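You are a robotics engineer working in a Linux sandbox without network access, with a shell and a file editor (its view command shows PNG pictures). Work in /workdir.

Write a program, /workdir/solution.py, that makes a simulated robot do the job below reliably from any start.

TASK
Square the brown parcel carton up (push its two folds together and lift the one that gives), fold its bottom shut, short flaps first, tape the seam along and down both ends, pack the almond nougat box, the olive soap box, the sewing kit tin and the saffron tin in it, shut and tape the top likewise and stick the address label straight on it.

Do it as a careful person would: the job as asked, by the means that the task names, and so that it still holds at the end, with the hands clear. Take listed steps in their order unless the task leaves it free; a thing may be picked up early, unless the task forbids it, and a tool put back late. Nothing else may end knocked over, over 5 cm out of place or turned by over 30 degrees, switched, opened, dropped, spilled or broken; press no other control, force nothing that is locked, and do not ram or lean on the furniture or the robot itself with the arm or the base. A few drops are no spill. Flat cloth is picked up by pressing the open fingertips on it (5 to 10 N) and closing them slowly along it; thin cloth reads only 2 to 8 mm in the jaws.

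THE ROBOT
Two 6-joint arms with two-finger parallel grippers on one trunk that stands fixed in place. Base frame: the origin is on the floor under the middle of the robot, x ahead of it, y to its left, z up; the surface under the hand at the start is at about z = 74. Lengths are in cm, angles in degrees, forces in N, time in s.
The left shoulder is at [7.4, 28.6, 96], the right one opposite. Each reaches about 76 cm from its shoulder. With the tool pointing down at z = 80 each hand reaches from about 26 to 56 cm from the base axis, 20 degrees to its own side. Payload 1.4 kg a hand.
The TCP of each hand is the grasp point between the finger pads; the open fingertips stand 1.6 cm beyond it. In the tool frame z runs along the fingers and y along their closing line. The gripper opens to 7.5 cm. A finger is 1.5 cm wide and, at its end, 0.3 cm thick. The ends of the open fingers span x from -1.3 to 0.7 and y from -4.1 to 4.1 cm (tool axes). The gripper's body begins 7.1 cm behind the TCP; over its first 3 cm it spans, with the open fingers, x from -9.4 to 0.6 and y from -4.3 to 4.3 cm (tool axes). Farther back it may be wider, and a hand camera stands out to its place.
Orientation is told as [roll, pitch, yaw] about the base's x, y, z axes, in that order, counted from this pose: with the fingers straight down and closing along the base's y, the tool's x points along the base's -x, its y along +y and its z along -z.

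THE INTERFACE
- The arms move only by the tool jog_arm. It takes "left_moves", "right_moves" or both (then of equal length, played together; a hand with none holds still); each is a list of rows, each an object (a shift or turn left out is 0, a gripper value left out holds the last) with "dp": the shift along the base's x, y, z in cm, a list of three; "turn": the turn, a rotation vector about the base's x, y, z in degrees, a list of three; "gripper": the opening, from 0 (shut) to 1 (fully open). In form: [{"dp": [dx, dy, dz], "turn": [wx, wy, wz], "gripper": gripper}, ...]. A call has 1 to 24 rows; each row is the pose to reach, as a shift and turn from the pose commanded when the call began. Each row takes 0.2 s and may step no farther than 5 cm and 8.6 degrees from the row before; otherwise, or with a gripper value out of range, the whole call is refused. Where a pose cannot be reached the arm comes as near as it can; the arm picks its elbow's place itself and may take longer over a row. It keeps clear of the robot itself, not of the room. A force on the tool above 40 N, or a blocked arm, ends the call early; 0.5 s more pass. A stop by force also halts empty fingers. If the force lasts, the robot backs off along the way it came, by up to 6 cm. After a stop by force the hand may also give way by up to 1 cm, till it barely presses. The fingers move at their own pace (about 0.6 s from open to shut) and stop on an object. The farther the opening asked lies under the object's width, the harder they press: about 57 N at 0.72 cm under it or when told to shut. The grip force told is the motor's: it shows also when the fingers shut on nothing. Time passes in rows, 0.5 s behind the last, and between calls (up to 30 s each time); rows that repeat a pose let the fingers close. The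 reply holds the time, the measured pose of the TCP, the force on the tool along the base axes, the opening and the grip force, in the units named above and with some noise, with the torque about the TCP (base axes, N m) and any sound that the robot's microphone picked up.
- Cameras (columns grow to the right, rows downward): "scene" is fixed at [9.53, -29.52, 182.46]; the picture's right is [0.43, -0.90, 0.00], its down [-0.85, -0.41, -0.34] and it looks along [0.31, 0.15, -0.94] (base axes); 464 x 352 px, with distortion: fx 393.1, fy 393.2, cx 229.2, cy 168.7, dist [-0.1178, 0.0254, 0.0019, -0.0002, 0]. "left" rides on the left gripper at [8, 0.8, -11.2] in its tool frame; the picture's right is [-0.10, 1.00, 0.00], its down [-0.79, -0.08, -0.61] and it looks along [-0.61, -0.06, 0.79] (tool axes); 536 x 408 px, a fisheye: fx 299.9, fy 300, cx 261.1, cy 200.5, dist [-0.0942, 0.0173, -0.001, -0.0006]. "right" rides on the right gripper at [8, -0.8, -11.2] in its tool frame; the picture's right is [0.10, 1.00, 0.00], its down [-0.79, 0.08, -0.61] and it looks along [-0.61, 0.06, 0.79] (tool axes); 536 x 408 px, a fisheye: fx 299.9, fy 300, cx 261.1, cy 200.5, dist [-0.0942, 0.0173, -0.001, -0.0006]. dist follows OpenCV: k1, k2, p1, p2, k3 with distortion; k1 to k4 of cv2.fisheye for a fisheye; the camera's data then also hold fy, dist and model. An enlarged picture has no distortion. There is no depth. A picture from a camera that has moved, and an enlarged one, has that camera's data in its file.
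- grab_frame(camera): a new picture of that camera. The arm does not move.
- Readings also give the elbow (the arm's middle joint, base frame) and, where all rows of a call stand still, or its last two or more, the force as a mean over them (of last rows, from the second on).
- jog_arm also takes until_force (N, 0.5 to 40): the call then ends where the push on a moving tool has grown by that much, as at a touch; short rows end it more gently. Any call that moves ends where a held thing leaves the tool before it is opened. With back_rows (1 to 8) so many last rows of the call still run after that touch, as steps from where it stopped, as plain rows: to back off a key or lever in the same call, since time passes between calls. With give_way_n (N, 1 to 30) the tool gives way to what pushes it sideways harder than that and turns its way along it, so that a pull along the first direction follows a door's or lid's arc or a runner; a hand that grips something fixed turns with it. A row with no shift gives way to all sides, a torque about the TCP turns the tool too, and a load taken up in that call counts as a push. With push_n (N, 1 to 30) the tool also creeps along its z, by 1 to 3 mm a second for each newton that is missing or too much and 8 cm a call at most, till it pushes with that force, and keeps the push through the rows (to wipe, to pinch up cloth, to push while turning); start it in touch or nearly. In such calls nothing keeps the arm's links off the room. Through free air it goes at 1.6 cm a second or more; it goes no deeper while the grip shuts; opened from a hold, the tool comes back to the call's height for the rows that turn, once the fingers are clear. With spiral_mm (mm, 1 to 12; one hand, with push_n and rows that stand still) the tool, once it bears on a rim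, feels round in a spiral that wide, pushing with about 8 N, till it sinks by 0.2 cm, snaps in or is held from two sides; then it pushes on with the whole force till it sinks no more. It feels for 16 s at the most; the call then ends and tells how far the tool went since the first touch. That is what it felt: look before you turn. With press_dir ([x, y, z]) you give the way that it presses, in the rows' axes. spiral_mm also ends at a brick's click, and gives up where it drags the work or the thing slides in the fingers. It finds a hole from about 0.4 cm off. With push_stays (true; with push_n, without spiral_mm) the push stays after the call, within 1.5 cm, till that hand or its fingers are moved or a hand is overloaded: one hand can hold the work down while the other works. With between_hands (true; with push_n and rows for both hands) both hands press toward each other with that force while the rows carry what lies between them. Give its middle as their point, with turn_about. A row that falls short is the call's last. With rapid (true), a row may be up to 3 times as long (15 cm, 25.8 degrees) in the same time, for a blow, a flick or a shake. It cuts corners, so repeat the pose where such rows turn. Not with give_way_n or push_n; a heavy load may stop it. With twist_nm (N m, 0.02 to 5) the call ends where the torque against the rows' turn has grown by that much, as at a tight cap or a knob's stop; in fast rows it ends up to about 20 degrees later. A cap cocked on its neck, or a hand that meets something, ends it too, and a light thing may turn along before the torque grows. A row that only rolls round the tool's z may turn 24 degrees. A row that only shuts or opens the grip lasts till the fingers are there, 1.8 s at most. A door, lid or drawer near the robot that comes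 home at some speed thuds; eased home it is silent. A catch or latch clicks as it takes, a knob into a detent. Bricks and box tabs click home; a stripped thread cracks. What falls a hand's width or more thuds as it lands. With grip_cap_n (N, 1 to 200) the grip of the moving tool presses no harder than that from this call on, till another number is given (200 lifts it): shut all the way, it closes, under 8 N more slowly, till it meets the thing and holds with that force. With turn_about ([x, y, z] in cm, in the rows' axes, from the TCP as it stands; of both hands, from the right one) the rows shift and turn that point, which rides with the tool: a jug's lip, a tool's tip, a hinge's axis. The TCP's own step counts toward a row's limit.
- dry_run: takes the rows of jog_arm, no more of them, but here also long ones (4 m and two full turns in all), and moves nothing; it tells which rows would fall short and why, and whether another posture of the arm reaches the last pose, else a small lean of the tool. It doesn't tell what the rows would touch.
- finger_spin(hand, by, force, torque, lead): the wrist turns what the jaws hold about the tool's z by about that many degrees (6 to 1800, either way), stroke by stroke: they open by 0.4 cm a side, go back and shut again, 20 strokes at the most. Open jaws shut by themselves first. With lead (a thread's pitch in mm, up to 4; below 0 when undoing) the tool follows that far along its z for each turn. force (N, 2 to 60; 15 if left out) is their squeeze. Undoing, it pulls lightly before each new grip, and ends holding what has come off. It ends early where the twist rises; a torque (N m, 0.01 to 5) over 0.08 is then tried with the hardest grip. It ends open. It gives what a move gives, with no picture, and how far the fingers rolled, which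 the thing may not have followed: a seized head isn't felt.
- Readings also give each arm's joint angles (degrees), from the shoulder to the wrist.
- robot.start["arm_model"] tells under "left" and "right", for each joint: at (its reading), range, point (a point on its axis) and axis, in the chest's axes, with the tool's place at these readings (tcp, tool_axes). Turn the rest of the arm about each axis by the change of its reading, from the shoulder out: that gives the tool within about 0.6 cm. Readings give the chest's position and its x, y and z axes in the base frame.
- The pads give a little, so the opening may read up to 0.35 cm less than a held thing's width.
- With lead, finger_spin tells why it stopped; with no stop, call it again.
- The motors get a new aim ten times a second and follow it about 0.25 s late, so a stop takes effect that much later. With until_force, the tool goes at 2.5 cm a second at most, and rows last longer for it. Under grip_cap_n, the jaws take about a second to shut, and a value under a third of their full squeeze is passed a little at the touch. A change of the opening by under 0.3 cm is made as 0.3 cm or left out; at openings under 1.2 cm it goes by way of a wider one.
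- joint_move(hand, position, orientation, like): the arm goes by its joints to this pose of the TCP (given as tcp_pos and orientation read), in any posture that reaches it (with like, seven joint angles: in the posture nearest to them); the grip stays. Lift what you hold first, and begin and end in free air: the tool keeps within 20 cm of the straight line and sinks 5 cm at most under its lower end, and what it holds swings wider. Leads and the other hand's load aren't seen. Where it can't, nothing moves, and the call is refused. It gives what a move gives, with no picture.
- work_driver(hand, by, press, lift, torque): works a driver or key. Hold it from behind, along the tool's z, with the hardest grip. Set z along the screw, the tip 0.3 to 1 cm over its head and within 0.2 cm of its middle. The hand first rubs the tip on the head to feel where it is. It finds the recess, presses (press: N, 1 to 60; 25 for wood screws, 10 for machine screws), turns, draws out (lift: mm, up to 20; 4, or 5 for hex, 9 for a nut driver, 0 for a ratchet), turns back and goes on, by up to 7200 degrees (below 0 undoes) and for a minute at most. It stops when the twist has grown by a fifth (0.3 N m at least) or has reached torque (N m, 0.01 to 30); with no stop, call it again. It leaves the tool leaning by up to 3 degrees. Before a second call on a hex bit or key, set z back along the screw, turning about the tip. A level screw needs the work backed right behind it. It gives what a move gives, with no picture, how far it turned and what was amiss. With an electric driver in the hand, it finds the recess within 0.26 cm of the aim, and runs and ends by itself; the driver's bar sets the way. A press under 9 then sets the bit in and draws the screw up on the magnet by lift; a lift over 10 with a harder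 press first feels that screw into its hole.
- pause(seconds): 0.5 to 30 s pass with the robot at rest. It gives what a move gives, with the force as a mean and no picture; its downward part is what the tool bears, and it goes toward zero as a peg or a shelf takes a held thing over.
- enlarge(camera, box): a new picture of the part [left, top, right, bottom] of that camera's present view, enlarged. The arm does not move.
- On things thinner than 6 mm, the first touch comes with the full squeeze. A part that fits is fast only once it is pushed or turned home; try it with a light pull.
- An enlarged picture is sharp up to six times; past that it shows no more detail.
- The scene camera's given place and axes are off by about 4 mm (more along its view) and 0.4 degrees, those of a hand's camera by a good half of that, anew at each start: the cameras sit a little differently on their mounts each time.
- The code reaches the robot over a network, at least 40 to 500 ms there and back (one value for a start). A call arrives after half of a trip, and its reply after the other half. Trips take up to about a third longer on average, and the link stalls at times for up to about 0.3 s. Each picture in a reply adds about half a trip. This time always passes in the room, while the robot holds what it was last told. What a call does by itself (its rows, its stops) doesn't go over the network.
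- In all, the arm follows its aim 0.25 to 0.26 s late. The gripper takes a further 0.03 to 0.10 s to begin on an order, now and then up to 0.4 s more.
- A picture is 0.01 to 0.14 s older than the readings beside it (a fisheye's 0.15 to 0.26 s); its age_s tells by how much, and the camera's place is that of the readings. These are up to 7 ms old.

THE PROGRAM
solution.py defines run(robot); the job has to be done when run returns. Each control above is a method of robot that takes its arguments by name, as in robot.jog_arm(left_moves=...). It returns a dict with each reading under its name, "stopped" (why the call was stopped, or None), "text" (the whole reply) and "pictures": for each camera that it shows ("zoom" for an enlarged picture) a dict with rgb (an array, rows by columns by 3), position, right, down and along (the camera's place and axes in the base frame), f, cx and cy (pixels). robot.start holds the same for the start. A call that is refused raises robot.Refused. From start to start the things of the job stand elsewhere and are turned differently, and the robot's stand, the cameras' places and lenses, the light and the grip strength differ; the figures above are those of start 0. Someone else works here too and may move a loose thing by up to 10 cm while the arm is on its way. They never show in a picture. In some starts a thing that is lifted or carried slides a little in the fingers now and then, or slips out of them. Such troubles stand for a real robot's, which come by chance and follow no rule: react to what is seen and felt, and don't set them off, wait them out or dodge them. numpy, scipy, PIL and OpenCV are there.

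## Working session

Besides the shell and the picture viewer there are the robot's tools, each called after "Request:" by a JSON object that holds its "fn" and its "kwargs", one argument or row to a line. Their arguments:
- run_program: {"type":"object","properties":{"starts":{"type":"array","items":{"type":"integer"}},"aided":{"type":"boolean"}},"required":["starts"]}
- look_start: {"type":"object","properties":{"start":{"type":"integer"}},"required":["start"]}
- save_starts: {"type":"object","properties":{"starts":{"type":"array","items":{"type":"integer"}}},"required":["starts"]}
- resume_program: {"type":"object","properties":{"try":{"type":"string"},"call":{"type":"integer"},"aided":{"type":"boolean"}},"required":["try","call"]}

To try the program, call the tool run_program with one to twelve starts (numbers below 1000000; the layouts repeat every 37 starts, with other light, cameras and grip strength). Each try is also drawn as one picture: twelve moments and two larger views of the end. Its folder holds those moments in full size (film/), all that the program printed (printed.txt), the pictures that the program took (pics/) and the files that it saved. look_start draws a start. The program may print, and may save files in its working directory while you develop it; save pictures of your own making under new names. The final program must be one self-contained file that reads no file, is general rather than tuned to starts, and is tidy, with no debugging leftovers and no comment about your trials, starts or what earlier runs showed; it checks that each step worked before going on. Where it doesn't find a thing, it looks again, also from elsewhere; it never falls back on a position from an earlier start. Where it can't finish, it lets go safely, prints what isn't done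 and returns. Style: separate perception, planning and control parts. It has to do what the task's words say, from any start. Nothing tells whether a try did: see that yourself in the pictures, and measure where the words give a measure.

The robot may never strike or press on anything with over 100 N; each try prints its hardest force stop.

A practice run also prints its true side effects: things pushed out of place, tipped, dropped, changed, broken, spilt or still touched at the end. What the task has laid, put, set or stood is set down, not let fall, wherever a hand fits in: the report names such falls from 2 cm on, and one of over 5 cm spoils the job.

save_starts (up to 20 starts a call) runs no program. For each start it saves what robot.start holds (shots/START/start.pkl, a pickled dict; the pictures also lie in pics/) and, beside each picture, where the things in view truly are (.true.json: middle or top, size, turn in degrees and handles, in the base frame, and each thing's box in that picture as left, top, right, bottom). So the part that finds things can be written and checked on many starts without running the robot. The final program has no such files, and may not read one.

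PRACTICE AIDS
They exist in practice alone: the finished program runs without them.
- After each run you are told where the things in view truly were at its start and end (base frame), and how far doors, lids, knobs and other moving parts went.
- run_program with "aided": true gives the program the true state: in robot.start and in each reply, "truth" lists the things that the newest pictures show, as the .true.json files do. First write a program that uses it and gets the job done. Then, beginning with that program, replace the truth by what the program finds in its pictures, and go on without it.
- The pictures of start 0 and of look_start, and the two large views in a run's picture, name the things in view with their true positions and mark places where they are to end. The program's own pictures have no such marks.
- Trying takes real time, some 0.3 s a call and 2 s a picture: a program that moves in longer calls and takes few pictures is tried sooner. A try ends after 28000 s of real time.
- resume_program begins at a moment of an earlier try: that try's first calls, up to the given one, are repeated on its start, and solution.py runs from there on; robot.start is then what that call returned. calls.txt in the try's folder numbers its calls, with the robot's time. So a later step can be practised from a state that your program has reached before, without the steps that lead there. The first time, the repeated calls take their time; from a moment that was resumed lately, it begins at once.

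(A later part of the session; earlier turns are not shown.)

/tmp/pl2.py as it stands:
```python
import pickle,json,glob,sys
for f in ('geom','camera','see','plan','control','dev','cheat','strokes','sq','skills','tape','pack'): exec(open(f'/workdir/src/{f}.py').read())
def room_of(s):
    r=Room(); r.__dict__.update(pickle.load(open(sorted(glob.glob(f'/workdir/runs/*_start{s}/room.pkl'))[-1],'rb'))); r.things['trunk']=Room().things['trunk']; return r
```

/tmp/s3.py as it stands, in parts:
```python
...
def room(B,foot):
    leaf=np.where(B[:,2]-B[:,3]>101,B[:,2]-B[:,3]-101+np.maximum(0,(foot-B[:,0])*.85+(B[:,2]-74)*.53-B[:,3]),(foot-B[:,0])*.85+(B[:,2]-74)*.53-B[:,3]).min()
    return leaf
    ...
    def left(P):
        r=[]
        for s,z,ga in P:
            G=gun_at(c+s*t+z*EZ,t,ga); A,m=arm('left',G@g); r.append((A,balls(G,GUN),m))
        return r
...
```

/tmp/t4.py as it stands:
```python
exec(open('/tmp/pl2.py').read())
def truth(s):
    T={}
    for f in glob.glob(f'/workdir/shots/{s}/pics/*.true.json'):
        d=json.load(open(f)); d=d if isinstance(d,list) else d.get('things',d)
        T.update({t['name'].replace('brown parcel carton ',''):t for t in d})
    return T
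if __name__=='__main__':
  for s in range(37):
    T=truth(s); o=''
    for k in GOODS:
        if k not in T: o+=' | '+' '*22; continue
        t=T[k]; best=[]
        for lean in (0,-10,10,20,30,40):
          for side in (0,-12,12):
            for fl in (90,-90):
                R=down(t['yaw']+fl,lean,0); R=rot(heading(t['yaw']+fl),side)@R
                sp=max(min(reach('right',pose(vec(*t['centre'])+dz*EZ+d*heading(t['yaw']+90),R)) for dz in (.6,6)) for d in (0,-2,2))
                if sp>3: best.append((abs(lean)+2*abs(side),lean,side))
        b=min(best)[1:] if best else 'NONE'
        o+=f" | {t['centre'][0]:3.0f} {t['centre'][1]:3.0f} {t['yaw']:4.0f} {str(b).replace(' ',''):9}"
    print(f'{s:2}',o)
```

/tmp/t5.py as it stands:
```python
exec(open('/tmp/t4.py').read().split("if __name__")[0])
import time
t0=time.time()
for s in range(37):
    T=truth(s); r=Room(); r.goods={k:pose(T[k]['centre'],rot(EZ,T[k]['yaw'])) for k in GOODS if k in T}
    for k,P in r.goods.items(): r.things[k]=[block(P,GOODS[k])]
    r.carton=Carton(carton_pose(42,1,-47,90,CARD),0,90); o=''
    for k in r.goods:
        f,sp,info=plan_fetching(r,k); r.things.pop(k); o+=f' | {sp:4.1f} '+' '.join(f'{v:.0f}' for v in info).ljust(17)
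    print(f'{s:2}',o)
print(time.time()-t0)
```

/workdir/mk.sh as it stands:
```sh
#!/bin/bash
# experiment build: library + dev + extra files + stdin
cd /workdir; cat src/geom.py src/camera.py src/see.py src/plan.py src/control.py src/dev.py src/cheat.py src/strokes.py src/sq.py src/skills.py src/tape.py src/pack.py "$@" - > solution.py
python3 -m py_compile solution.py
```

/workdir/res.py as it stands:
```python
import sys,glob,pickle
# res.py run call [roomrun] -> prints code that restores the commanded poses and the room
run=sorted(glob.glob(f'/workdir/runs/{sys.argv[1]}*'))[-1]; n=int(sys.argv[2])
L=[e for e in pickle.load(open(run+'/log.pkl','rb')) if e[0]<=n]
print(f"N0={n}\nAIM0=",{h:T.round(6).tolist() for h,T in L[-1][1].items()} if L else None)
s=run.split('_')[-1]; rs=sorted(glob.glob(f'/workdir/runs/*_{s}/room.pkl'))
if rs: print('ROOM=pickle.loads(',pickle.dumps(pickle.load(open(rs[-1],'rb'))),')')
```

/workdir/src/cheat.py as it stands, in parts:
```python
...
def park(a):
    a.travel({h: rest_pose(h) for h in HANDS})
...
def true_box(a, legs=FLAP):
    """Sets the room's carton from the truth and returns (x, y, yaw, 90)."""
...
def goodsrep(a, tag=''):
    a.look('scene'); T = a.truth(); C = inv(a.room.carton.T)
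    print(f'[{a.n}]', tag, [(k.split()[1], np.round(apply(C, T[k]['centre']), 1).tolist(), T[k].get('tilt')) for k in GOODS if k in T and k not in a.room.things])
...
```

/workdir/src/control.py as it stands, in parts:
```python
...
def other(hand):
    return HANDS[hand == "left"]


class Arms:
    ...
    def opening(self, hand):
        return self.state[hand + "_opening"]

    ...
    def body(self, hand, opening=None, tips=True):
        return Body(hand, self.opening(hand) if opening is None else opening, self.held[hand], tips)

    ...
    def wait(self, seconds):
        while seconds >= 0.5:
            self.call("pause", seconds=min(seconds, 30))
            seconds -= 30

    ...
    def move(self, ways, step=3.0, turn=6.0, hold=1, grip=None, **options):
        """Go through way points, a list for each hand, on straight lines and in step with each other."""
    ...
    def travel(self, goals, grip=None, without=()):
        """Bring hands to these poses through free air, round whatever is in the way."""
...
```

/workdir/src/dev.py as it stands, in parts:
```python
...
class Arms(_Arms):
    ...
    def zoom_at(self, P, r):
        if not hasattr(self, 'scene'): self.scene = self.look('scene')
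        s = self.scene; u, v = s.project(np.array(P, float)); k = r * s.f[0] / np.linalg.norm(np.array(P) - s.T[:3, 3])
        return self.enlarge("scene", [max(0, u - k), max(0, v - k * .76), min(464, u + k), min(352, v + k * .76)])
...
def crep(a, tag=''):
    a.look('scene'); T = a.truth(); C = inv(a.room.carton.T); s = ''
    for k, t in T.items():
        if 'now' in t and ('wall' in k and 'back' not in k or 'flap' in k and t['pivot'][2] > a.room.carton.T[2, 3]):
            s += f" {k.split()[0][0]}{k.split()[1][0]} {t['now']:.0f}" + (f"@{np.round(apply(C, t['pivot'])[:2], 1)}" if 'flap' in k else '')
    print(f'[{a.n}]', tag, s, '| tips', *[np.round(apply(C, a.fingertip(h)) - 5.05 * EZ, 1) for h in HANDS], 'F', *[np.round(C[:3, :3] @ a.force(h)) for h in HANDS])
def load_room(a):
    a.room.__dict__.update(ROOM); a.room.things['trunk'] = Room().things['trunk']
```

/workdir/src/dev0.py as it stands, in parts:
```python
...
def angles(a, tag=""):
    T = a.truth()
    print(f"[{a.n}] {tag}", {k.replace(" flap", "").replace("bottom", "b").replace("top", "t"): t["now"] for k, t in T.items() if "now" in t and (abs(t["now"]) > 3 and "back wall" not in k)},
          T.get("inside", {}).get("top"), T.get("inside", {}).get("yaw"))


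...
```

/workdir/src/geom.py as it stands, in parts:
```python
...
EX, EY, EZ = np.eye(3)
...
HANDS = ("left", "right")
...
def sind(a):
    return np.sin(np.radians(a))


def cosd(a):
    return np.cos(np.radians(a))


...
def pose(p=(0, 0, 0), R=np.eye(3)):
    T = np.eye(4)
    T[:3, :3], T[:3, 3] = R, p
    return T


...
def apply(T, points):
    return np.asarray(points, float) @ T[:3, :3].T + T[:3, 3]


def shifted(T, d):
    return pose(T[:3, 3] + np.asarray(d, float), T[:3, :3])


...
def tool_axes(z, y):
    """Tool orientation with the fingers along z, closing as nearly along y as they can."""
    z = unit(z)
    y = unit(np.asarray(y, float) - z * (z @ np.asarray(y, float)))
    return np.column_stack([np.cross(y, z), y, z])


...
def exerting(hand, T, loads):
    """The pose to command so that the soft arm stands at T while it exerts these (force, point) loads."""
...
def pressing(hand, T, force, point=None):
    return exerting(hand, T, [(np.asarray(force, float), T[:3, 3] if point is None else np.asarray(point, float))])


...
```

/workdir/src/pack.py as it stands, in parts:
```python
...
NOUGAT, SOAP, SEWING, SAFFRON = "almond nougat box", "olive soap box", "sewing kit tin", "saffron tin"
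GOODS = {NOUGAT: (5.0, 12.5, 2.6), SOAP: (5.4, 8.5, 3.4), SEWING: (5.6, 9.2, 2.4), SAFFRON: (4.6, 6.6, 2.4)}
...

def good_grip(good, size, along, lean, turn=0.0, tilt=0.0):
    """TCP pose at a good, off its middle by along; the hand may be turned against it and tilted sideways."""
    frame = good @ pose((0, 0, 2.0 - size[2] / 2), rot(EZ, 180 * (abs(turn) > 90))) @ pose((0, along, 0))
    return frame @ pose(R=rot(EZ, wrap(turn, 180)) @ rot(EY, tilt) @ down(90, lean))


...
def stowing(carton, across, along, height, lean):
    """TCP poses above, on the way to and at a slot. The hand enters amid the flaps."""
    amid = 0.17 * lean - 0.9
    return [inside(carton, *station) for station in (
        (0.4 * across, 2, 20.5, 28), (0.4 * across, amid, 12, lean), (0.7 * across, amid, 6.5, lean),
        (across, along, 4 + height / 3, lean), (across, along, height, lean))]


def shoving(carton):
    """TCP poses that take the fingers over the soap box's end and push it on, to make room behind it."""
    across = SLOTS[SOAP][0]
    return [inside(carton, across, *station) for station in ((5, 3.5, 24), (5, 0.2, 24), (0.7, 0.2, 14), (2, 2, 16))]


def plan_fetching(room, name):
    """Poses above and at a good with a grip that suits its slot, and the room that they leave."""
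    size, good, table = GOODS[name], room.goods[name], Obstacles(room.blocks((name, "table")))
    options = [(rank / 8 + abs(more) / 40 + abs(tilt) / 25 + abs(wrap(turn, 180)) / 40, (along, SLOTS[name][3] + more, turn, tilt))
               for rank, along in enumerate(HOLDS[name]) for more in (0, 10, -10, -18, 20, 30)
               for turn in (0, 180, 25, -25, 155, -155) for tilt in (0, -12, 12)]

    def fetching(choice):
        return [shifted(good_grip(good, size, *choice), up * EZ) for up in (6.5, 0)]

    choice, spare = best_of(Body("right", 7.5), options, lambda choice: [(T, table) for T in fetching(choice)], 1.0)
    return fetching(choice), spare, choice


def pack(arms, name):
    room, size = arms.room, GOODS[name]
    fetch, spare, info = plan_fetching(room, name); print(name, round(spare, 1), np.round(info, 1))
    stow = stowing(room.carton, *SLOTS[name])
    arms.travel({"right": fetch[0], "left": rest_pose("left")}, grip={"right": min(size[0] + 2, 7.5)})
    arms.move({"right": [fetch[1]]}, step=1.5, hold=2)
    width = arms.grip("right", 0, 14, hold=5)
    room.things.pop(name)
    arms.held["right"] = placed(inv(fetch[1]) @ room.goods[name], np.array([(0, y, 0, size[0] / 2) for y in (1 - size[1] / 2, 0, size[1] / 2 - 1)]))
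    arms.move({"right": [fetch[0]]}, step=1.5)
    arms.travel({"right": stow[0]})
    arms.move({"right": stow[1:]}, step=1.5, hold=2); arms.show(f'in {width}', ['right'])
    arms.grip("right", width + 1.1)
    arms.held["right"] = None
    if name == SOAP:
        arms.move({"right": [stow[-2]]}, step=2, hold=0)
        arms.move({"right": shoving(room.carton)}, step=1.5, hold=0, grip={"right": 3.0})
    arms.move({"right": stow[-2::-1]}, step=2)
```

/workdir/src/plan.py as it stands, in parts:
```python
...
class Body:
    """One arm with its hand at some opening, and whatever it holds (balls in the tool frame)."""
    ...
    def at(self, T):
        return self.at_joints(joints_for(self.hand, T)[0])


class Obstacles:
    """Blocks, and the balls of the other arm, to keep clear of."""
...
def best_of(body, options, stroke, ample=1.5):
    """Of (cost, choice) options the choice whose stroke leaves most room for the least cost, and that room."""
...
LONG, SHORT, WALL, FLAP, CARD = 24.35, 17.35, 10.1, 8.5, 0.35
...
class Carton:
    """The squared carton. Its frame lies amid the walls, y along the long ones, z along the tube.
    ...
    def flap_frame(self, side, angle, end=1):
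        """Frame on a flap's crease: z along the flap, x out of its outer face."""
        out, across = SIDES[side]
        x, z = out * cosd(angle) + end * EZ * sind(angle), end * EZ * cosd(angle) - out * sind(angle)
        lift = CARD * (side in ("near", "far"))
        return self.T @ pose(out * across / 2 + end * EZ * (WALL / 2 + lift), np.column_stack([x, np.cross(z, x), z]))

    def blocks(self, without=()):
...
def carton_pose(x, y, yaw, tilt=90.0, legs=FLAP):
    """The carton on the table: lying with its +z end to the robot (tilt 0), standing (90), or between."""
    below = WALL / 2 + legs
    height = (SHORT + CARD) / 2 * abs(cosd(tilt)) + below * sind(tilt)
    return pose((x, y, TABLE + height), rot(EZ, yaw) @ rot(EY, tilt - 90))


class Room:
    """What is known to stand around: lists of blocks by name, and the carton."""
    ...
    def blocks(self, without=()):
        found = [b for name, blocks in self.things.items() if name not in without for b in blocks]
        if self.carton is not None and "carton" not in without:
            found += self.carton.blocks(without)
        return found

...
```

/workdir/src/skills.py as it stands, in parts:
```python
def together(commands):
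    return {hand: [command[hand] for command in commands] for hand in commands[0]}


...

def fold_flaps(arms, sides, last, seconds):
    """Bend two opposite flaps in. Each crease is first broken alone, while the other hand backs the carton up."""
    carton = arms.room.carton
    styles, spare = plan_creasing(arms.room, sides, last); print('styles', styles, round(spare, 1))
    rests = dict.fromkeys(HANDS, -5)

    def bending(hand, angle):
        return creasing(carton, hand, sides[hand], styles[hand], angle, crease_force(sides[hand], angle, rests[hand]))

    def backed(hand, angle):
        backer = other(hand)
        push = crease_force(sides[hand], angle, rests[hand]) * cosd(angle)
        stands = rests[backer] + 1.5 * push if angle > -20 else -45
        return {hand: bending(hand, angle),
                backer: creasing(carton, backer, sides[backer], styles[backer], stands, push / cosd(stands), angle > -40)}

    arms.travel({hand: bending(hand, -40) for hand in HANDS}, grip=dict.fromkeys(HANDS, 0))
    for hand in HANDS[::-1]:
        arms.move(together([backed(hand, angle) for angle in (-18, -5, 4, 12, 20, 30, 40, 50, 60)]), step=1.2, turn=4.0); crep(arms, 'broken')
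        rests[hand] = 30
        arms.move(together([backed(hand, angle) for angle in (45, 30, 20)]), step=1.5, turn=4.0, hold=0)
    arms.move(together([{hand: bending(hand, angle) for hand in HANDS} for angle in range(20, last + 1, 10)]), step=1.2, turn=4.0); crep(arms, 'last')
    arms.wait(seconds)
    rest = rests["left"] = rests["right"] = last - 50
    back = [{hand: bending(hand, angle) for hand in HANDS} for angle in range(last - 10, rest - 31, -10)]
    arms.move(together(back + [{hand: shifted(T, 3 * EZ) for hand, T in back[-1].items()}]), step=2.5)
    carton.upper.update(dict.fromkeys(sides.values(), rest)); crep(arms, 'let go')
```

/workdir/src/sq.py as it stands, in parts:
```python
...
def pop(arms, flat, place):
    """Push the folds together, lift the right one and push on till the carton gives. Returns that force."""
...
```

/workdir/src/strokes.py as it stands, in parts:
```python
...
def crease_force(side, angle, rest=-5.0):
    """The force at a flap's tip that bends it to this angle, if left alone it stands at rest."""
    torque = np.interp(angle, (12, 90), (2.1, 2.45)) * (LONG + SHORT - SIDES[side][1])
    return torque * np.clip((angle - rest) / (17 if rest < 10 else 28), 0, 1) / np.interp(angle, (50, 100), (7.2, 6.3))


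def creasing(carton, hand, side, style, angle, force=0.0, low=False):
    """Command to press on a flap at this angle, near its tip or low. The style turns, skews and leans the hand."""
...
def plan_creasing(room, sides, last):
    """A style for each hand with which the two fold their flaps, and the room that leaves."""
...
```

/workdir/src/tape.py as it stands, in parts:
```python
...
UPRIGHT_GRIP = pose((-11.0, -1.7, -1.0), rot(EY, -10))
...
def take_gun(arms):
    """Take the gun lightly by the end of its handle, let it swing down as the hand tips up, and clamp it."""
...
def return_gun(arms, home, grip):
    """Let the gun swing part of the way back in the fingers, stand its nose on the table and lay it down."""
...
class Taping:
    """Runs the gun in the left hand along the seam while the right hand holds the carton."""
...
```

```bash
cd /workdir
python3 - <<'E'
p='/workdir/src/pack.py'; s=open(p).read()
a=s.index('SLOTS = '); b=s.index('def good_grip')
s=s[:a]+'''SLOTS = {NOUGAT: (-4.0, 1.7, 0, 16), SOAP: (3.8, 1.7, 0, 16), SEWING: (-3.8, 1.9, 2.6, 15), SAFFRON: (3.7, 1.7, 3.4, 15)}
HOLDS = {NOUGAT: (0, -1, -2, -3), SOAP: (0, 1, -1, -2), SEWING: (0, -1, -2), SAFFRON: (0, -1)}


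'''+s[b:]
a=s.index('def shoving'); b=s.index('def plan_fetching'); s=s[:a]+s[b:]
a=s.index('    if name == SOAP:'); b=s.index('    arms.move({"right": stow[-2::-1]}'); s=s[:a]+s[b:]
s=s.replace("(0.7 * across, amid, 6.5, lean)","(0.7 * across, amid, 6 + height / 2, lean)").replace("4 + height / 3","3.5 + height * 0.7")
open(p,'w').write(s)
p='/workdir/src/skills.py'; s=open(p).read()
s=s[:s.index('def fold_flaps')]+'''SHORT_FLAPS, LONG_FLAPS = dict(left="left", right="right"), dict(left="near", right="far")


class Folding:
    """Bends two opposite flaps in, one with each hand."""

    def __init__(self, arms, sides, last):
        self.arms, self.sides, self.last, self.carton = arms, sides, last, arms.room.carton
        self.styles, spare = plan_creasing(arms.room, sides, last); print('styles', self.styles, round(spare, 1))
        self.rests = dict.fromkeys(HANDS, -5)

    def bending(self, hand, angle, more=0.0):
        side = self.sides[hand]
        return creasing(self.carton, hand, side, self.styles[hand], angle, crease_force(side, angle, self.rests[hand]) + more)

    def backed(self, hand, angle):
        backer = other(hand)
        push = crease_force(self.sides[hand], angle, self.rests[hand]) * cosd(angle)
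        stands = self.rests[backer] + 1.5 * push if angle > -20 else -45
        return {hand: self.bending(hand, angle), backer: creasing(
            self.carton, backer, self.sides[backer], self.styles[backer], stands, push / cosd(stands), angle > -40)}

    def approach(self, hands=HANDS):
        self.arms.travel({hand: self.bending(hand, -40) for hand in hands}, grip=dict.fromkeys(hands, 0))

    def bend(self, angles, hands=HANDS, step=1.2):
        self.arms.move({hand: [self.bending(hand, angle) for angle in angles] for hand in hands}, step=step, turn=4.0)
        self.carton.upper.update({self.sides[hand]: angles[-1] for hand in hands}); crep(self.arms, f'bent {angles[-1]}')

    def break_creases(self):
        """Each crease is first broken alone, while the other hand backs the carton up."""
        for hand in HANDS[::-1]:
            self.arms.move(together([self.backed(hand, angle) for angle in BREAKING]), step=1.2, turn=4.0); crep(self.arms, 'broken')
            self.rests[hand] = 30
            self.arms.move(together([self.backed(hand, angle) for angle in (45, 30, 20)]), step=1.5, turn=4.0, hold=0)

    def let_go(self, hands=HANDS, first=None, rest=None):
        rest = rest or 0.6 * self.last
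        self.rests.update(dict.fromkeys(hands, rest))
        ways = {hand: [self.bending(hand, angle) for angle in np.arange(first or self.last - 10, rest - 26, -10)] for hand in hands}
        self.arms.move({hand: way + [shifted(way[-1], 3 * EZ)] for hand, way in ways.items()}, step=2.5)
        self.carton.upper.update({self.sides[hand]: rest for hand in hands}); crep(self.arms, 'let go')


BREAKING = (-18, -5, 4, 12, 20, 30, 40, 50, 60)


def fold_flaps(arms, sides, last, seconds):
    folding = Folding(arms, sides, last)
    folding.approach()
    folding.break_creases()
    folding.bend(range(20, last + 1, 10))
    arms.wait(seconds)
    folding.let_go()


def fold_top(arms):
    short = Folding(arms, SHORT_FLAPS, 140)
    short.approach()
    short.break_creases()
    short.bend(range(20, 111, 10))
    arms.move({"left": [short.bending("left", 115, 4)]}, hold=0)
    short.bend(range(120, 141, 10), ["right"])
    arms.wait(10)
    short.let_go(["right"], rest=95)
    long = Folding(arms, LONG_FLAPS, 100)
    long.approach(["right"])
    long.bend(BREAKING[:-1] + (56,), ["right"])
    short.let_go(["left"], 105, 88)
    long.approach(["left"])
    long.bend(BREAKING, ["left"])
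    long.bend(range(60, 101, 10))
    arms.wait(8)
    long.let_go(rest=53)
'''
open(p,'w').write(s)
E
python3 /tmp/t5.py 2>&1 | cut -c1-130 | awk '{m=9; for(i=1;i<=NF;i++) if($i=="|" && $(i+1)<m) m=$(i+1); if (m<0.8 || NR>37) print}'
sed -n '185,201p' runs/108_start7/calls.txt | tr '\n' ';'; cut -c1-150 runs/108_start7/printed.txt | head -12
```

```text
0.45769286155700684
185 417.3 s jog_arm;186 418.6 s jog_arm;187 418.7 s grab_frame;188 424.1 s jog_arm;189 424.2 s grab_frame;190 429.3 s jog_arm;191 431.4 s jog_arm;192 434.3 s jog_arm;193 436.1 s jog_arm;194 441.5 s jog_arm;195 442.9 s jog_arm;196 447.0 s jog_arm;197 448.8 s jog_arm;198 452.1 s jog_arm;199 456.3 s jog_arm;200 456.4 s grab_frame;201 456.5 s grab_frame;carry right ((-20, 0, -1), 12, 0) 2.499809399954108
[187] stands  ft 1@[ 8.8 -0.1] rt -0@[  0.2 -12.1] lt 1@[ 0.2 12.2] bt 1@[-8.5  0.3] rw 91 lw 91 | tips [-31.9   7.4  21.8] [ 8.7  0.9 11.1] F [ 1. -0
true box 42.3 1.0 -45.6
almond nougat box 0.4 [  2.   16.    0.  -12.    0.4]
[191] at | r [ 60.5 -41.9  76.6] e[ 0.1 -0.2  0.7] r[-0. -0. -0.] F[ 1. -1.  2.] o6.99
[196] in 5.22 [40.9   5.24 77.3 ] | r [41.2  5.4 78.1] e[0.3 0.2 1.6] r[ 0. -0. -0.] F[0. 1. 4.] o4.86
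true box 42.2 1.0 -45.8
[201]  [('nougat', [-4.0, 0.1, -3.4], 0)]
olive soap box -0.5 [ 0.   8.   0.   0.  -0.5]
[204] at | r [ 39.2 -31.2  76.1] e[0.2 0.  0.1] r[-0. -0. -0.] F[0. 1. 1.] o7.37
[208] in 5.42 [41.16 -5.39 77.3 ] | r [39.6 -6.7 80.2] e[-1.6 -1.3  3.8] r[-4.  2.  1.] F[-1.  4. 18.] o5.42
true box 42.2 1.0 -45.5
```

```bash
cd /workdir; python3 res.py 108_start7 189 > /tmp/r.py; ./mk.sh /tmp/r.py <<'EOF'
def run(robot):
    a=Arms(robot,Room()); load_room(a)
    a.room.carton=Carton(carton_pose(42.3,1,-45.6,90,CARD),0,90)
    for name in GOODS: pack(a,name)
    park(a); true_box(a,CARD); goodsrep(a)
    fold_top(a); true_box(a,CARD)
    if min(t['now'] for k,t in a.truth().items() if 'top flap' in k)<35: return
    home=a.room.gun; t=Taping(a,take_gun(a)); t.run(); a.zoom_at(a.room.carton.T[:3,3],20)
    return_gun(a,home,UPRIGHT_GRIP); park(a); true_box(a,CARD); a.zoom_at(a.room.carton.T[:3,3],20)
EOF
```

```text
(no output)
```

Request:
{"fn": "resume_program", "kwargs": {
  "try": "108_start7",
  "call": 189,
  "aided": true
}}

```text
start 7: the program ran to its end; ended at 613 s after 69 calls; force stops 0; side effects: none; picture: runs/117_start7/film.png
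truly, at the start (base frame, cm): brown parcel carton middle [46.0, 4.5, 74.2], turned -90.0 degrees; almond nougat box middle [60.4, -43.7, 75.3], turned -1.0 degrees; brown parcel carton inside top [41.5, 4.5, 82.8], turned -90.0 degrees; olive soap box middle [39.0, -31.2, 75.7], turned -88.0 degrees; sewing kit tin middle [51.2, -30.5, 75.2], turned -71.0 degrees; saffron tin middle [36.4, -46.7, 75.2], turned -98.0 degrees; address label middle [50.5, 42.5, 81.5], turned -90.0 degrees; drawer front panel middle [38.3, -70.0, 77.6], turned -90.0 degrees; softener insert middle [42.5, -53.6, 75.9], turned -87.0 degrees; label feeder middle [53.1, 42.5, 77.7], turned -90.0 degrees; liquid detergent gate middle [55.0, -54.0, 76.8], turned -85.0 degrees; red tape gun middle [49.4, 26.5, 76.9], turned 0.0 degrees; soap drawer body middle [54.6, -70.0, 76.4], turned -90.0 degrees; bleach insert middle [41.5, -85.9, 75.9], turned -94.0 degrees; brown parcel carton left bottom flap middle [37.0, 8.0, 74.9], turned to 0.0 degrees (shut 90.0, open 0.0); brown parcel carton left wall middle [46.0, 8.0, 74.9], turned to 2.0 degrees (shut 90.0, open 0.0)
truly, at the end (base frame, cm): brown parcel carton middle [44.1, 0.1, 79.2], turned -155.0 degrees; almond nougat box middle [40.3, 12.2, 76.0], turned -66.0 degrees; brown parcel carton inside top [40.4, 7.9, 74.8], turned -155.0 degrees; olive soap box middle [43.9, 4.9, 76.3], turned -63.0 degrees; sewing kit tin middle [40.5, 11.8, 78.5], turned -65.0 degrees; saffron tin middle [43.5, 5.1, 79.2], turned -64.0 degrees; address label middle [50.5, 42.5, 81.5], turned -90.0 degrees; brown parcel carton front top flap middle [44.1, 0.2, 88.6], turned to 1.5 degrees (shut 90.0, open 0.0); brown parcel carton back top flap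 middle [36.9, 15.9, 88.6], turned to -0.5 degrees (shut 90.0, open 0.0); brown parcel carton right top flap middle [33.3, 4.5, 82.9], turned to 104.1 degrees (shut 90.0, open 0.0); brown parcel carton left top flap middle [47.9, 11.6, 85.6], turned to 67.4 degrees (shut 90.0, open 0.0); brown parcel carton back wall middle [36.9, 15.9, 79.2], turned to 89.2 degrees (shut 90.0, open 0.0); brown parcel carton right wall middle [29.5, 2.8, 79.2], turned to 90.8 degrees (shut 90.0, open 0.0); brown parcel carton right bottom flap middle [33.5, 4.6, 74.5], turned to 89.7 degrees (shut 90.0, open 0.0); brown parcel carton back bottom flap middle [38.8, 12.0, 74.2], turned to 90.0 degrees (shut 90.0, open 0.0); brown parcel carton front bottom flap middle [42.3, 4.0, 74.2], turned to 90.0 degrees (shut 90.0, open 0.0)
truly, parts that move: brown parcel carton left bottom flap turns from 90 (shut) to 0 (open) degrees: 0 at the start, 0 to 90.4 on the way, 89.7 at the end; brown parcel carton left wall turns from 90 (shut) to 0 (open) degrees: 2 at the start, 2 to 90.8 on the way, 90.8 at the end; brown parcel carton front top flap turns from 90 (shut) to 0 (open) degrees: 1 at the start, -2.9 to 4.5 on the way, 1.5 at the end; brown parcel carton left top flap turns from 90 (shut) to 0 (open) degrees: 1.3 at the start, 1.2 to 112.4 on the way, 67.4 at the end; brown parcel carton back top flap turns from 90 (shut) to 0 (open) degrees: 1.1 at the start, -8.4 to 1.1 on the way, -0.5 at the end; brown parcel carton right wall turns from 90 (shut) to 0 (open) degrees: 90.8 at the start, 90.8 to 90.8 on the way, 90.8 at the end; brown parcel carton right bottom flap turns from 90 (shut) to 0 (open) degrees: 98.9 at the start, 89.7 to 98.9 on the way, 89.7 at the end; brown parcel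 carton right top flap turns from 90 (shut) to 0 (open) degrees: -0 at the start, -0 to 170.7 on the way, 104.1 at the end
almond nougat box 1.1 [  0  16   0 -12]
[195] in 5.21 | r [40.7  5.  78.1] e[-0.1 -0.1  0.4] r[-0. -0.  0.] F[1. 0. 2.] o4.92
olive soap box 5.7 [ 0 16  0  0]
[204] in 5.42 | r [46.3 -0.6 78.2] e[ 0.1 -0.1  0.5] r[ 0. -1.  0.] F[-0.  0. -1.] o5.42
sewing kit tin 6.8 [ 0 15  0  0]
[213] in 5.59 | r [40.8  4.8 80.2] e[-0.2 -0.2 -0.1] r[ 0. -0.  0.] F[ 1. -0.  0.] o5.59
saffron tin 2.6 [ 0 15  0  0]
[221] in 4.56 | r [46.  -0.3 81.1] e[-0.1  0.2  0. ] r[-0.  0.  0.] F[-0.  1.  0.] o4.56
true box 42.2 1.0 -45.6
[227]  [('nougat', [-3.9, 1.4, -3.4], 0), ('soap', [4.3, 1.8, -3.1], 3), ('kit', [-3.4, 1.5, -0.9], 0), ('tin', [4.0, 1.7, -0.2], 3)]
styles {'left': (20, 25, 35, 35), 'right': (0, 0, 45, 35)} 0.2
[231] broken  lt 6@[-0.1 12.1] rt 60@[  0.1 -12.3] lw 91 rw 91 ft 1@[ 8.7 -0.1] bt 1@[-8.7  0. ] | tips [-0.6 11.9  3. ] [-0.1 -7.   2.8] F [0. 2. 0.] [-1. -7.  3.]
[234] broken  rt 37@[  0.1 -12.3] lt 62@[-0.1 12.1] rw 91 lw 91 bt 1@[-8.7 -0. ] ft 1@[ 8.7 -0.1] | tips [-0.3  6.4  2.8] [ -0.1 -10.4   2.5] F [2. 6. 2.] [ 0. -1.  1.]
[237] bent 110  rt 127@[  0.1 -12.3] lt 112@[-0.1 12.1] rw 91 lw 91 bt 1@[-8.7 -0. ] | tips [-0.1  4.7 -2.4] [-0.2 -6.9 -3.2] F [ 3. -1.  6.] [0. 1. 4.]
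[240] bent 140  rt 168@[  0.1 -12.3] rw 91 lt 112@[-0.1 12.1] lw 91 | tips [ 0.4  5.  -2.4] [ -0.1 -10.   -6.1] F [ 1. -4. 10.] [ 0.  1. -0.]
[243] let go  lt 112@[-0.1 12.1] lw 91 rt 104@[  0.1 -12.3] ft 1@[ 8.7 -0.1] bt 1@[-8.7 -0. ] | tips [ 0.4  5.  -2.4] [-0.1 -4.9  5.5] F [ 0. -3. 12.] [ 0. -0. -0.]
styles {'left': (0, 0, 45, 35), 'right': (-80, -25, 35, 35)} 1.9
[246] bent 56  ft 4@[4.  1.4] lt 112@[-2.  15.2] lw 91 rt 104@[-6.9 -8.6] bt 1@[-13.    5.2] | tips [-0.7  5.7 -3.4] [ 3.3 -0.6  2.2] F [ 0. -4.  8.] [6. 2. 1.]
[248] let go  ft 2@[2.8 1.1] lt 68@[-2.  15.4] rt 104@[-8.9 -8. ] bt 1@[-13.8   6.3] lw 91 rw 91 | tips [-0.   4.7  5.9] [ 2.2 -0.6  2.3] F [ 0. -0. -1.] [4. 2. 1.]
[252] bent 60  ft 2@[2.1 0.7] rt 104@[-10.1  -7.8] bt -2@[-14.3   6.5] rw 91 lt 67@[-2.3 15.2] | tips [-4.8 -0.3 -0.1] [ 1.6 -0.6  2.5] F [-4. -0.  0.] [3. 2. 0.]
[254] bent 100  rt 105@[-10.1  -7.9] ft 2@[1.9 0.7] rw 91 bt -7@[-14.4   6.6] lt 67@[-2.3 15.2] | tips [-8.5  0.5 -3.9] [ 3.7 -1.5 -4.5] F [-1.  0. 19.] [-3. -4.  1.]
[257] let go  ft 2@[1.9 0.7] bt -0@[-14.4   6.6] rt 104@[-10.2  -7.8] lt 67@[-2.3 15.2] rw 91 | tips [-8.1 -0.   5.9] [5.2 0.6 9.9] F [ 0. -1. -0.] [-2. -3. -1.]
true box 40.5 8.0 -64.8
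```

```bash
cd /workdir
python3 - <<'E'
p='/workdir/src/skills.py'; s=open(p).read()
s=s[:s.index('def fold_top')]+'''def fold_top(arms, resume=False):
    short = Folding(arms, SHORT_FLAPS, 140)
    carton = short.carton

    def holding(against):
        T = creasing(carton, "left", "left", short.styles["left"], 112)
        return pressing("left", T, against * carton.T[:3, 0] - 12 * carton.flap_frame("left", 105)[:3, 0])

    if not resume:
        short.approach()
        short.break_creases()
        short.bend(range(20, 111, 10))
        arms.move({"left": [holding(0)], "right": [short.bending("right", angle) for angle in (120, 130, 140)]}, step=1.2, turn=4.0)
        arms.wait(10)
        short.let_go(["right"], rest=95)
    long = Folding(arms, LONG_FLAPS, 100)
    long.approach(["right"])
    for part in (BREAKING[:4], BREAKING[4:6], BREAKING[6:]):
        arms.move(together([{"right": long.bending("right", angle), "left": holding(0.75 * crease_force("far", angle) * cosd(angle))}
                        for angle in part]), step=1.2, turn=4.0); crep(arms, 'far')
    carton.upper["far"] = 60
    short.let_go(["left"], 105, 88)
    long.approach(["left"])
    long.bend(BREAKING, ["left"])
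    long.bend(range(60, 101, 10))
    arms.wait(8)
    long.let_go(rest=53)
'''
open(p,'w').write(s)
E
python3 res.py 117_start7 243 > /tmp/r.py; ./mk.sh /tmp/r.py <<'EOF'
def run(robot):
    a=Arms(robot,Room()); load_room(a)
    for k in GOODS: a.room.things.pop(k)
    a.room.carton=Carton(carton_pose(42.2,1,-45.6,90,CARD),0,90); a.room.carton.upper.update(left=110,right=95)
    fold_top(a,True); true_box(a,CARD)
    if min(t['now'] for k,t in a.truth().items() if 'top flap' in k)<35: return
    home=a.room.gun; t=Taping(a,take_gun(a)); t.run(); a.zoom_at(a.room.carton.T[:3,3],20)
    return_gun(a,home,UPRIGHT_GRIP); park(a); true_box(a,CARD); a.zoom_at(a.room.carton.T[:3,3],20)
EOF
```

```text
(no output)
```

Request:
{"fn": "resume_program", "kwargs": {
  "try": "117_start7",
  "call": 243,
  "aided": true
}}

```text
start 7: the program ran to its end; ended at 619 s after 19 calls; force stops 0; side effects: none; picture: runs/118_start7/film.png
truly, at the start (base frame, cm): brown parcel carton middle [46.0, 4.5, 74.2], turned -90.0 degrees; almond nougat box middle [60.4, -43.7, 75.3], turned -1.0 degrees; brown parcel carton inside top [41.5, 4.5, 82.8], turned -90.0 degrees; olive soap box middle [39.0, -31.2, 75.7], turned -88.0 degrees; sewing kit tin middle [51.2, -30.5, 75.2], turned -71.0 degrees; saffron tin middle [36.4, -46.7, 75.2], turned -98.0 degrees; address label middle [50.5, 42.5, 81.5], turned -90.0 degrees; drawer front panel middle [38.3, -70.0, 77.6], turned -90.0 degrees; softener insert middle [42.5, -53.6, 75.9], turned -87.0 degrees; label feeder middle [53.1, 42.5, 77.7], turned -90.0 degrees; liquid detergent gate middle [55.0, -54.0, 76.8], turned -85.0 degrees; red tape gun middle [49.4, 26.5, 76.9], turned 0.0 degrees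; soap drawer body middle [54.6, -70.0, 76.4], turned -90.0 degrees; bleach insert middle [41.5, -85.9, 75.9], turned -94.0 degrees; brown parcel carton left bottom flap middle [37.0, 8.0, 74.9], turned to 0.0 degrees (shut 90.0, open 0.0); brown parcel carton left wall middle [46.0, 8.0, 74.9], turned to 2.0 degrees (shut 90.0, open 0.0)
truly, at the end (base frame, cm): brown parcel carton middle [44.4, 0.1, 79.2], turned -151.0 degrees; almond nougat box middle [39.9, 11.9, 76.0], turned -62.0 degrees; brown parcel carton inside top [40.3, 7.7, 74.8], turned -151.0 degrees; olive soap box middle [44.0, 4.9, 76.3], turned -60.0 degrees; sewing kit tin middle [40.1, 11.5, 78.5], turned -62.0 degrees; saffron tin middle [43.6, 5.0, 79.2], turned -61.0 degrees; address label middle [50.5, 42.5, 81.5], turned -90.0 degrees; brown parcel carton front top flap middle [44.4, 0.2, 88.6], turned to 1.4 degrees (shut 90.0, open 0.0); brown parcel carton back top flap middle [36.3, 15.4, 88.6], turned to 0.5 degrees (shut 90.0, open 0.0); brown parcel carton right top flap middle [33.4, 3.9, 82.9], turned to 104.1 degrees (shut 90.0, open 0.0); brown parcel carton left top flap middle [47.5, 11.8, 85.6], turned to 67.4 degrees (shut 90.0, open 0.0); brown parcel carton back wall middle [36.3, 15.5, 79.2], turned to 89.2 degrees (shut 90.0, open 0.0); brown parcel carton right wall middle [29.7, 1.9, 79.2], turned to 90.8 degrees (shut 90.0, open 0.0); brown parcel carton back bottom flap middle [38.4, 11.7, 74.2], turned to 90.0 degrees (shut 90.0, open 0.0); brown parcel carton front bottom flap middle [42.4, 3.9, 74.2], turned to 90.0 degrees (shut 90.0, open 0.0); brown parcel carton left bottom flap middle [47.2, 11.6, 74.5], turned to 89.7 degrees (shut 90.0, open 0.0)
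truly, parts that move: brown parcel carton left bottom flap turns from 90 (shut) to 0 (open) degrees: 0 at the start, 0 to 90 on the way, 89.7 at the end; brown parcel carton left wall turns from 90 (shut) to 0 (open) degrees: 2 at the start, 2 to 90.8 on the way, 90.8 at the end; brown parcel carton back top flap turns from 90 (shut) to 0 (open) degrees: 1.1 at the start, -7.1 to 1.1 on the way, 0.5 at the end; brown parcel carton back wall turns from 90 (shut) to 0 (open) degrees: 89.2 at the start, 89.2 to 89.2 on the way, 89.2 at the end; brown parcel carton left top flap turns from 90 (shut) to 0 (open) degrees: 1.2 at the start, 1.2 to 112.4 on the way, 67.4 at the end; brown parcel carton right top flap turns from 90 (shut) to 0 (open) degrees: -0 at the start, -0 to 170.7 on the way, 104.1 at the end; brown parcel carton back bottom flap turns from 90 (shut) to 0 (open) degrees: 90.3 at the start, 90 to 90.3 on the way, 90 at the end; brown parcel carton front top flap turns from 90 (shut) to 0 (open) degrees: 1.4 at the start, 1.4 to 6.6 on the way, 1.4 at the end
styles {'left': (20, 25, 35, 35), 'right': (0, 0, 45, 35)} 0.2
styles {'left': (0, 0, 45, 35), 'right': (-80, -25, 35, 35)} 2.0
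[246] far  ft 7@[ 5.8 -0.1] lt 112@[-1.1 13.3] rt 104@[ -4.3 -10.9] bt 1@[-11.3   2.4] rw 91 | tips [ 1.7  5.3 -2.4] [ 5.1 -0.   7.1] F [-1. -2.  7.] [4. 3. 0.]
[248] far  ft 6@[4.  0.5] lt 112@[-2.1 14.3] rt 104@[-7.  -9.5] bt 1@[-13.1   4.2] rw 91 | tips [ 1.5  5.5 -2.6] [ 3.3 -0.1  5.6] F [-1. -2.  6.] [-0. -2. -1.]
[250] far  ft 2@[3.5 0.6] lt 112@[-2.1 14.6] rt 104@[-7.7 -9.1] bt 1@[-13.3   4.8] rw 91 | tips [ 0.2  5.  -3.1] [ 3.1 -0.7  1.5] F [-2. -3.  8.] [5. 0. 2.]
[252] let go  ft 2@[2.7 1. ] lt 68@[-2.6 15.2] rt 104@[-8.8 -8.4] bt 1@[-14.1   5.7] rw 91 | tips [0.  4.7 5.7] [ 2.2 -0.6  1.6] F [-2. -2. -1.] [2. 0. 1.]
[256] bent 60  ft 2@[2.3 0.9] rt 104@[-9.3 -8.4] bt -1@[-14.3   5.8] rw 91 lt 68@[-2.7 15.1] | tips [-4.9 -0.7  0. ] [ 1.9 -0.7  1.7] F [-3.  0. -2.] [2. 1. 1.]
[258] bent 100  rt 106@[-9.3 -8.4] ft 2@[2.3 0.9] rw 91 bt -4@[-14.4   5.9] lt 68@[-2.7 15.1] | tips [-7.9 -0.2 -3.9] [ 4.  -1.4 -4.6] F [-1. -0. 17.] [ 2.  5. -0.]
[261] let go  ft 1@[2.2 0.9] bt 0@[-14.5   5.9] rt 104@[-9.4 -8.3] lt 67@[-2.8 15.2] rw 91 | tips [-8.3 -0.6  6. ] [5.2 0.9 9.9] F [ 1. -1. -1.] [-2. -2. -2.]
true box 40.4 7.8 -61.6
```

```bash
cd /workdir
python3 - <<'E'
p='/workdir/src/strokes.py'; s=open(p).read()
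s+='''

def twisting(carton, grip, angle, torque=0.0, against=0.0, off=0.0):
    """Command for the right hand to pinch the far flap and turn it in, and to bear a push from the near side."""
    slant, along, flip = grip
    frame = carton.flap_frame("far", angle)
    T = frame @ pose((0, along, FLAP - 2.5), tool_axes(sind(slant) * EY - cosd(slant) * EZ, flip * EX)) @ pose((0, 0, -off))
    couple = [(torque * frame[:3, 0], frame[:3, 3]), (-torque * frame[:3, 0], frame[:3, 3] + frame[:3, 2])]
    return exerting("right", T, couple + [(-against * carton.T[:3, 0], apply(carton.flap_frame("near", 20), (0, 0, 7)))])


def plan_twisting(room, balls):
    """The grip on the far flap that keeps the right hand clear of the room and of the left arm, and the room left."""
    around = Obstacles(room.blocks(("far",)), balls)
    options = [(abs(slant - 45) / 100 + abs(along + 5) / 10, (slant, along, flip))
               for slant in range(20, 71, 10) for along in (-3, -5, -7, -9) for flip in (1, -1)]
    return best_of(Body("right", 3.0), options, lambda grip: [
        (twisting(room.carton, grip, angle, off=off), around) for angle, off in ((0, 6), (0, 0), (35, 0), (62, 0), (50, 6))])
'''
open(p,'w').write(s)
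p='/workdir/src/skills.py'; s=open(p).read()
s=s[:s.index('def fold_top')]+'''def fold_top(arms, resume=False):
    short = Folding(arms, SHORT_FLAPS, 140)
    carton = short.carton
    if not resume:
        short.approach()
        short.break_creases()
        short.bend(range(20, 111, 10))
        short.bend((120, 130, 140), ["right"])
        arms.wait(10)
        short.let_go(["right"], rest=95)
    long = Folding(arms, LONG_FLAPS, 100)
    grip, spare = plan_twisting(arms.room, arms.body("left").at(arms.at("left"))); print(grip, spare)
    arms.travel({"right": twisting(carton, grip, 0, off=6)}, grip={"right": 4.5})
    arms.move({"right": [twisting(carton, grip, 0)]}, step=1.5)
    arms.grip("right", 0, 200, hold=4); crep(arms, f'pinched {arms.opening("right")}')
    arms.move({"right": [twisting(carton, grip, angle, 55) for angle in range(10, 61, 10)]}, step=1.2, turn=4.0); crep(arms, 'twisted')
    carton.upper["far"] = 60
    short.let_go(["left"], 105, 88)
    long.approach(["left"])
    arms.move(together([{"left": long.bending("left", angle), "right": twisting(
        carton, grip, 60, 55, 0.8 * crease_force("near", angle) * cosd(angle))} for angle in BREAKING]), step=1.2, turn=4.0); crep(arms, 'near')
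    carton.upper.update(near=55, far=38)
    long.rests.update(left=30, right=30)
    arms.move({"left": [long.bending("left", 50)], "right": [twisting(carton, grip, 42)]}, step=1.2, turn=4.0)
    arms.grip("right", 3.0)
    arms.move({"right": [twisting(carton, grip, 42, off=6)]}); crep(arms, 'off')
    arms.travel({"right": long.bending("right", 5)}, grip={"right": 0})
    long.bend((20, 30, 40, 50), ["right"])
    long.bend(range(60, 101, 10))
    arms.wait(8)
    long.let_go(rest=53)
'''
open(p,'w').write(s)
E
cat > /tmp/t6.py <<'E'
exec(open('/tmp/pl2.py').read())
r=room_of(7); [r.things.pop(k) for k in GOODS]; r.carton=c=Carton(carton_pose(42.2,1,-45.6,90,CARD),0,90)
st,sp=plan_creasing(r,SHORT_FLAPS,140); c.upper.update(left=110,right=95)
print(plan_twisting(r,Body('left').at(creasing(c,'left','left',st['left'],112))))
E
python3 /tmp/t6.py; ./mk.sh /tmp/r.py <<'EOF'
def run(robot):
    a=Arms(robot,Room()); load_room(a)
    for k in GOODS: a.room.things.pop(k)
    a.room.carton=Carton(carton_pose(42.2,1,-45.6,90,CARD),0,90); a.room.carton.upper.update(left=110,right=95)
    fold_top(a,True); true_box(a,CARD)
    if min(t['now'] for k,t in a.truth().items() if 'top flap' in k)<35: return
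    home=a.room.gun; t=Taping(a,take_gun(a)); t.run(); a.zoom_at(a.room.carton.T[:3,3],20)
    return_gun(a,home,UPRIGHT_GRIP); park(a); true_box(a,CARD); a.zoom_at(a.room.carton.T[:3,3],20)
EOF
```

```text
((70, -5, -1), np.float64(-0.08890911502526921))
```

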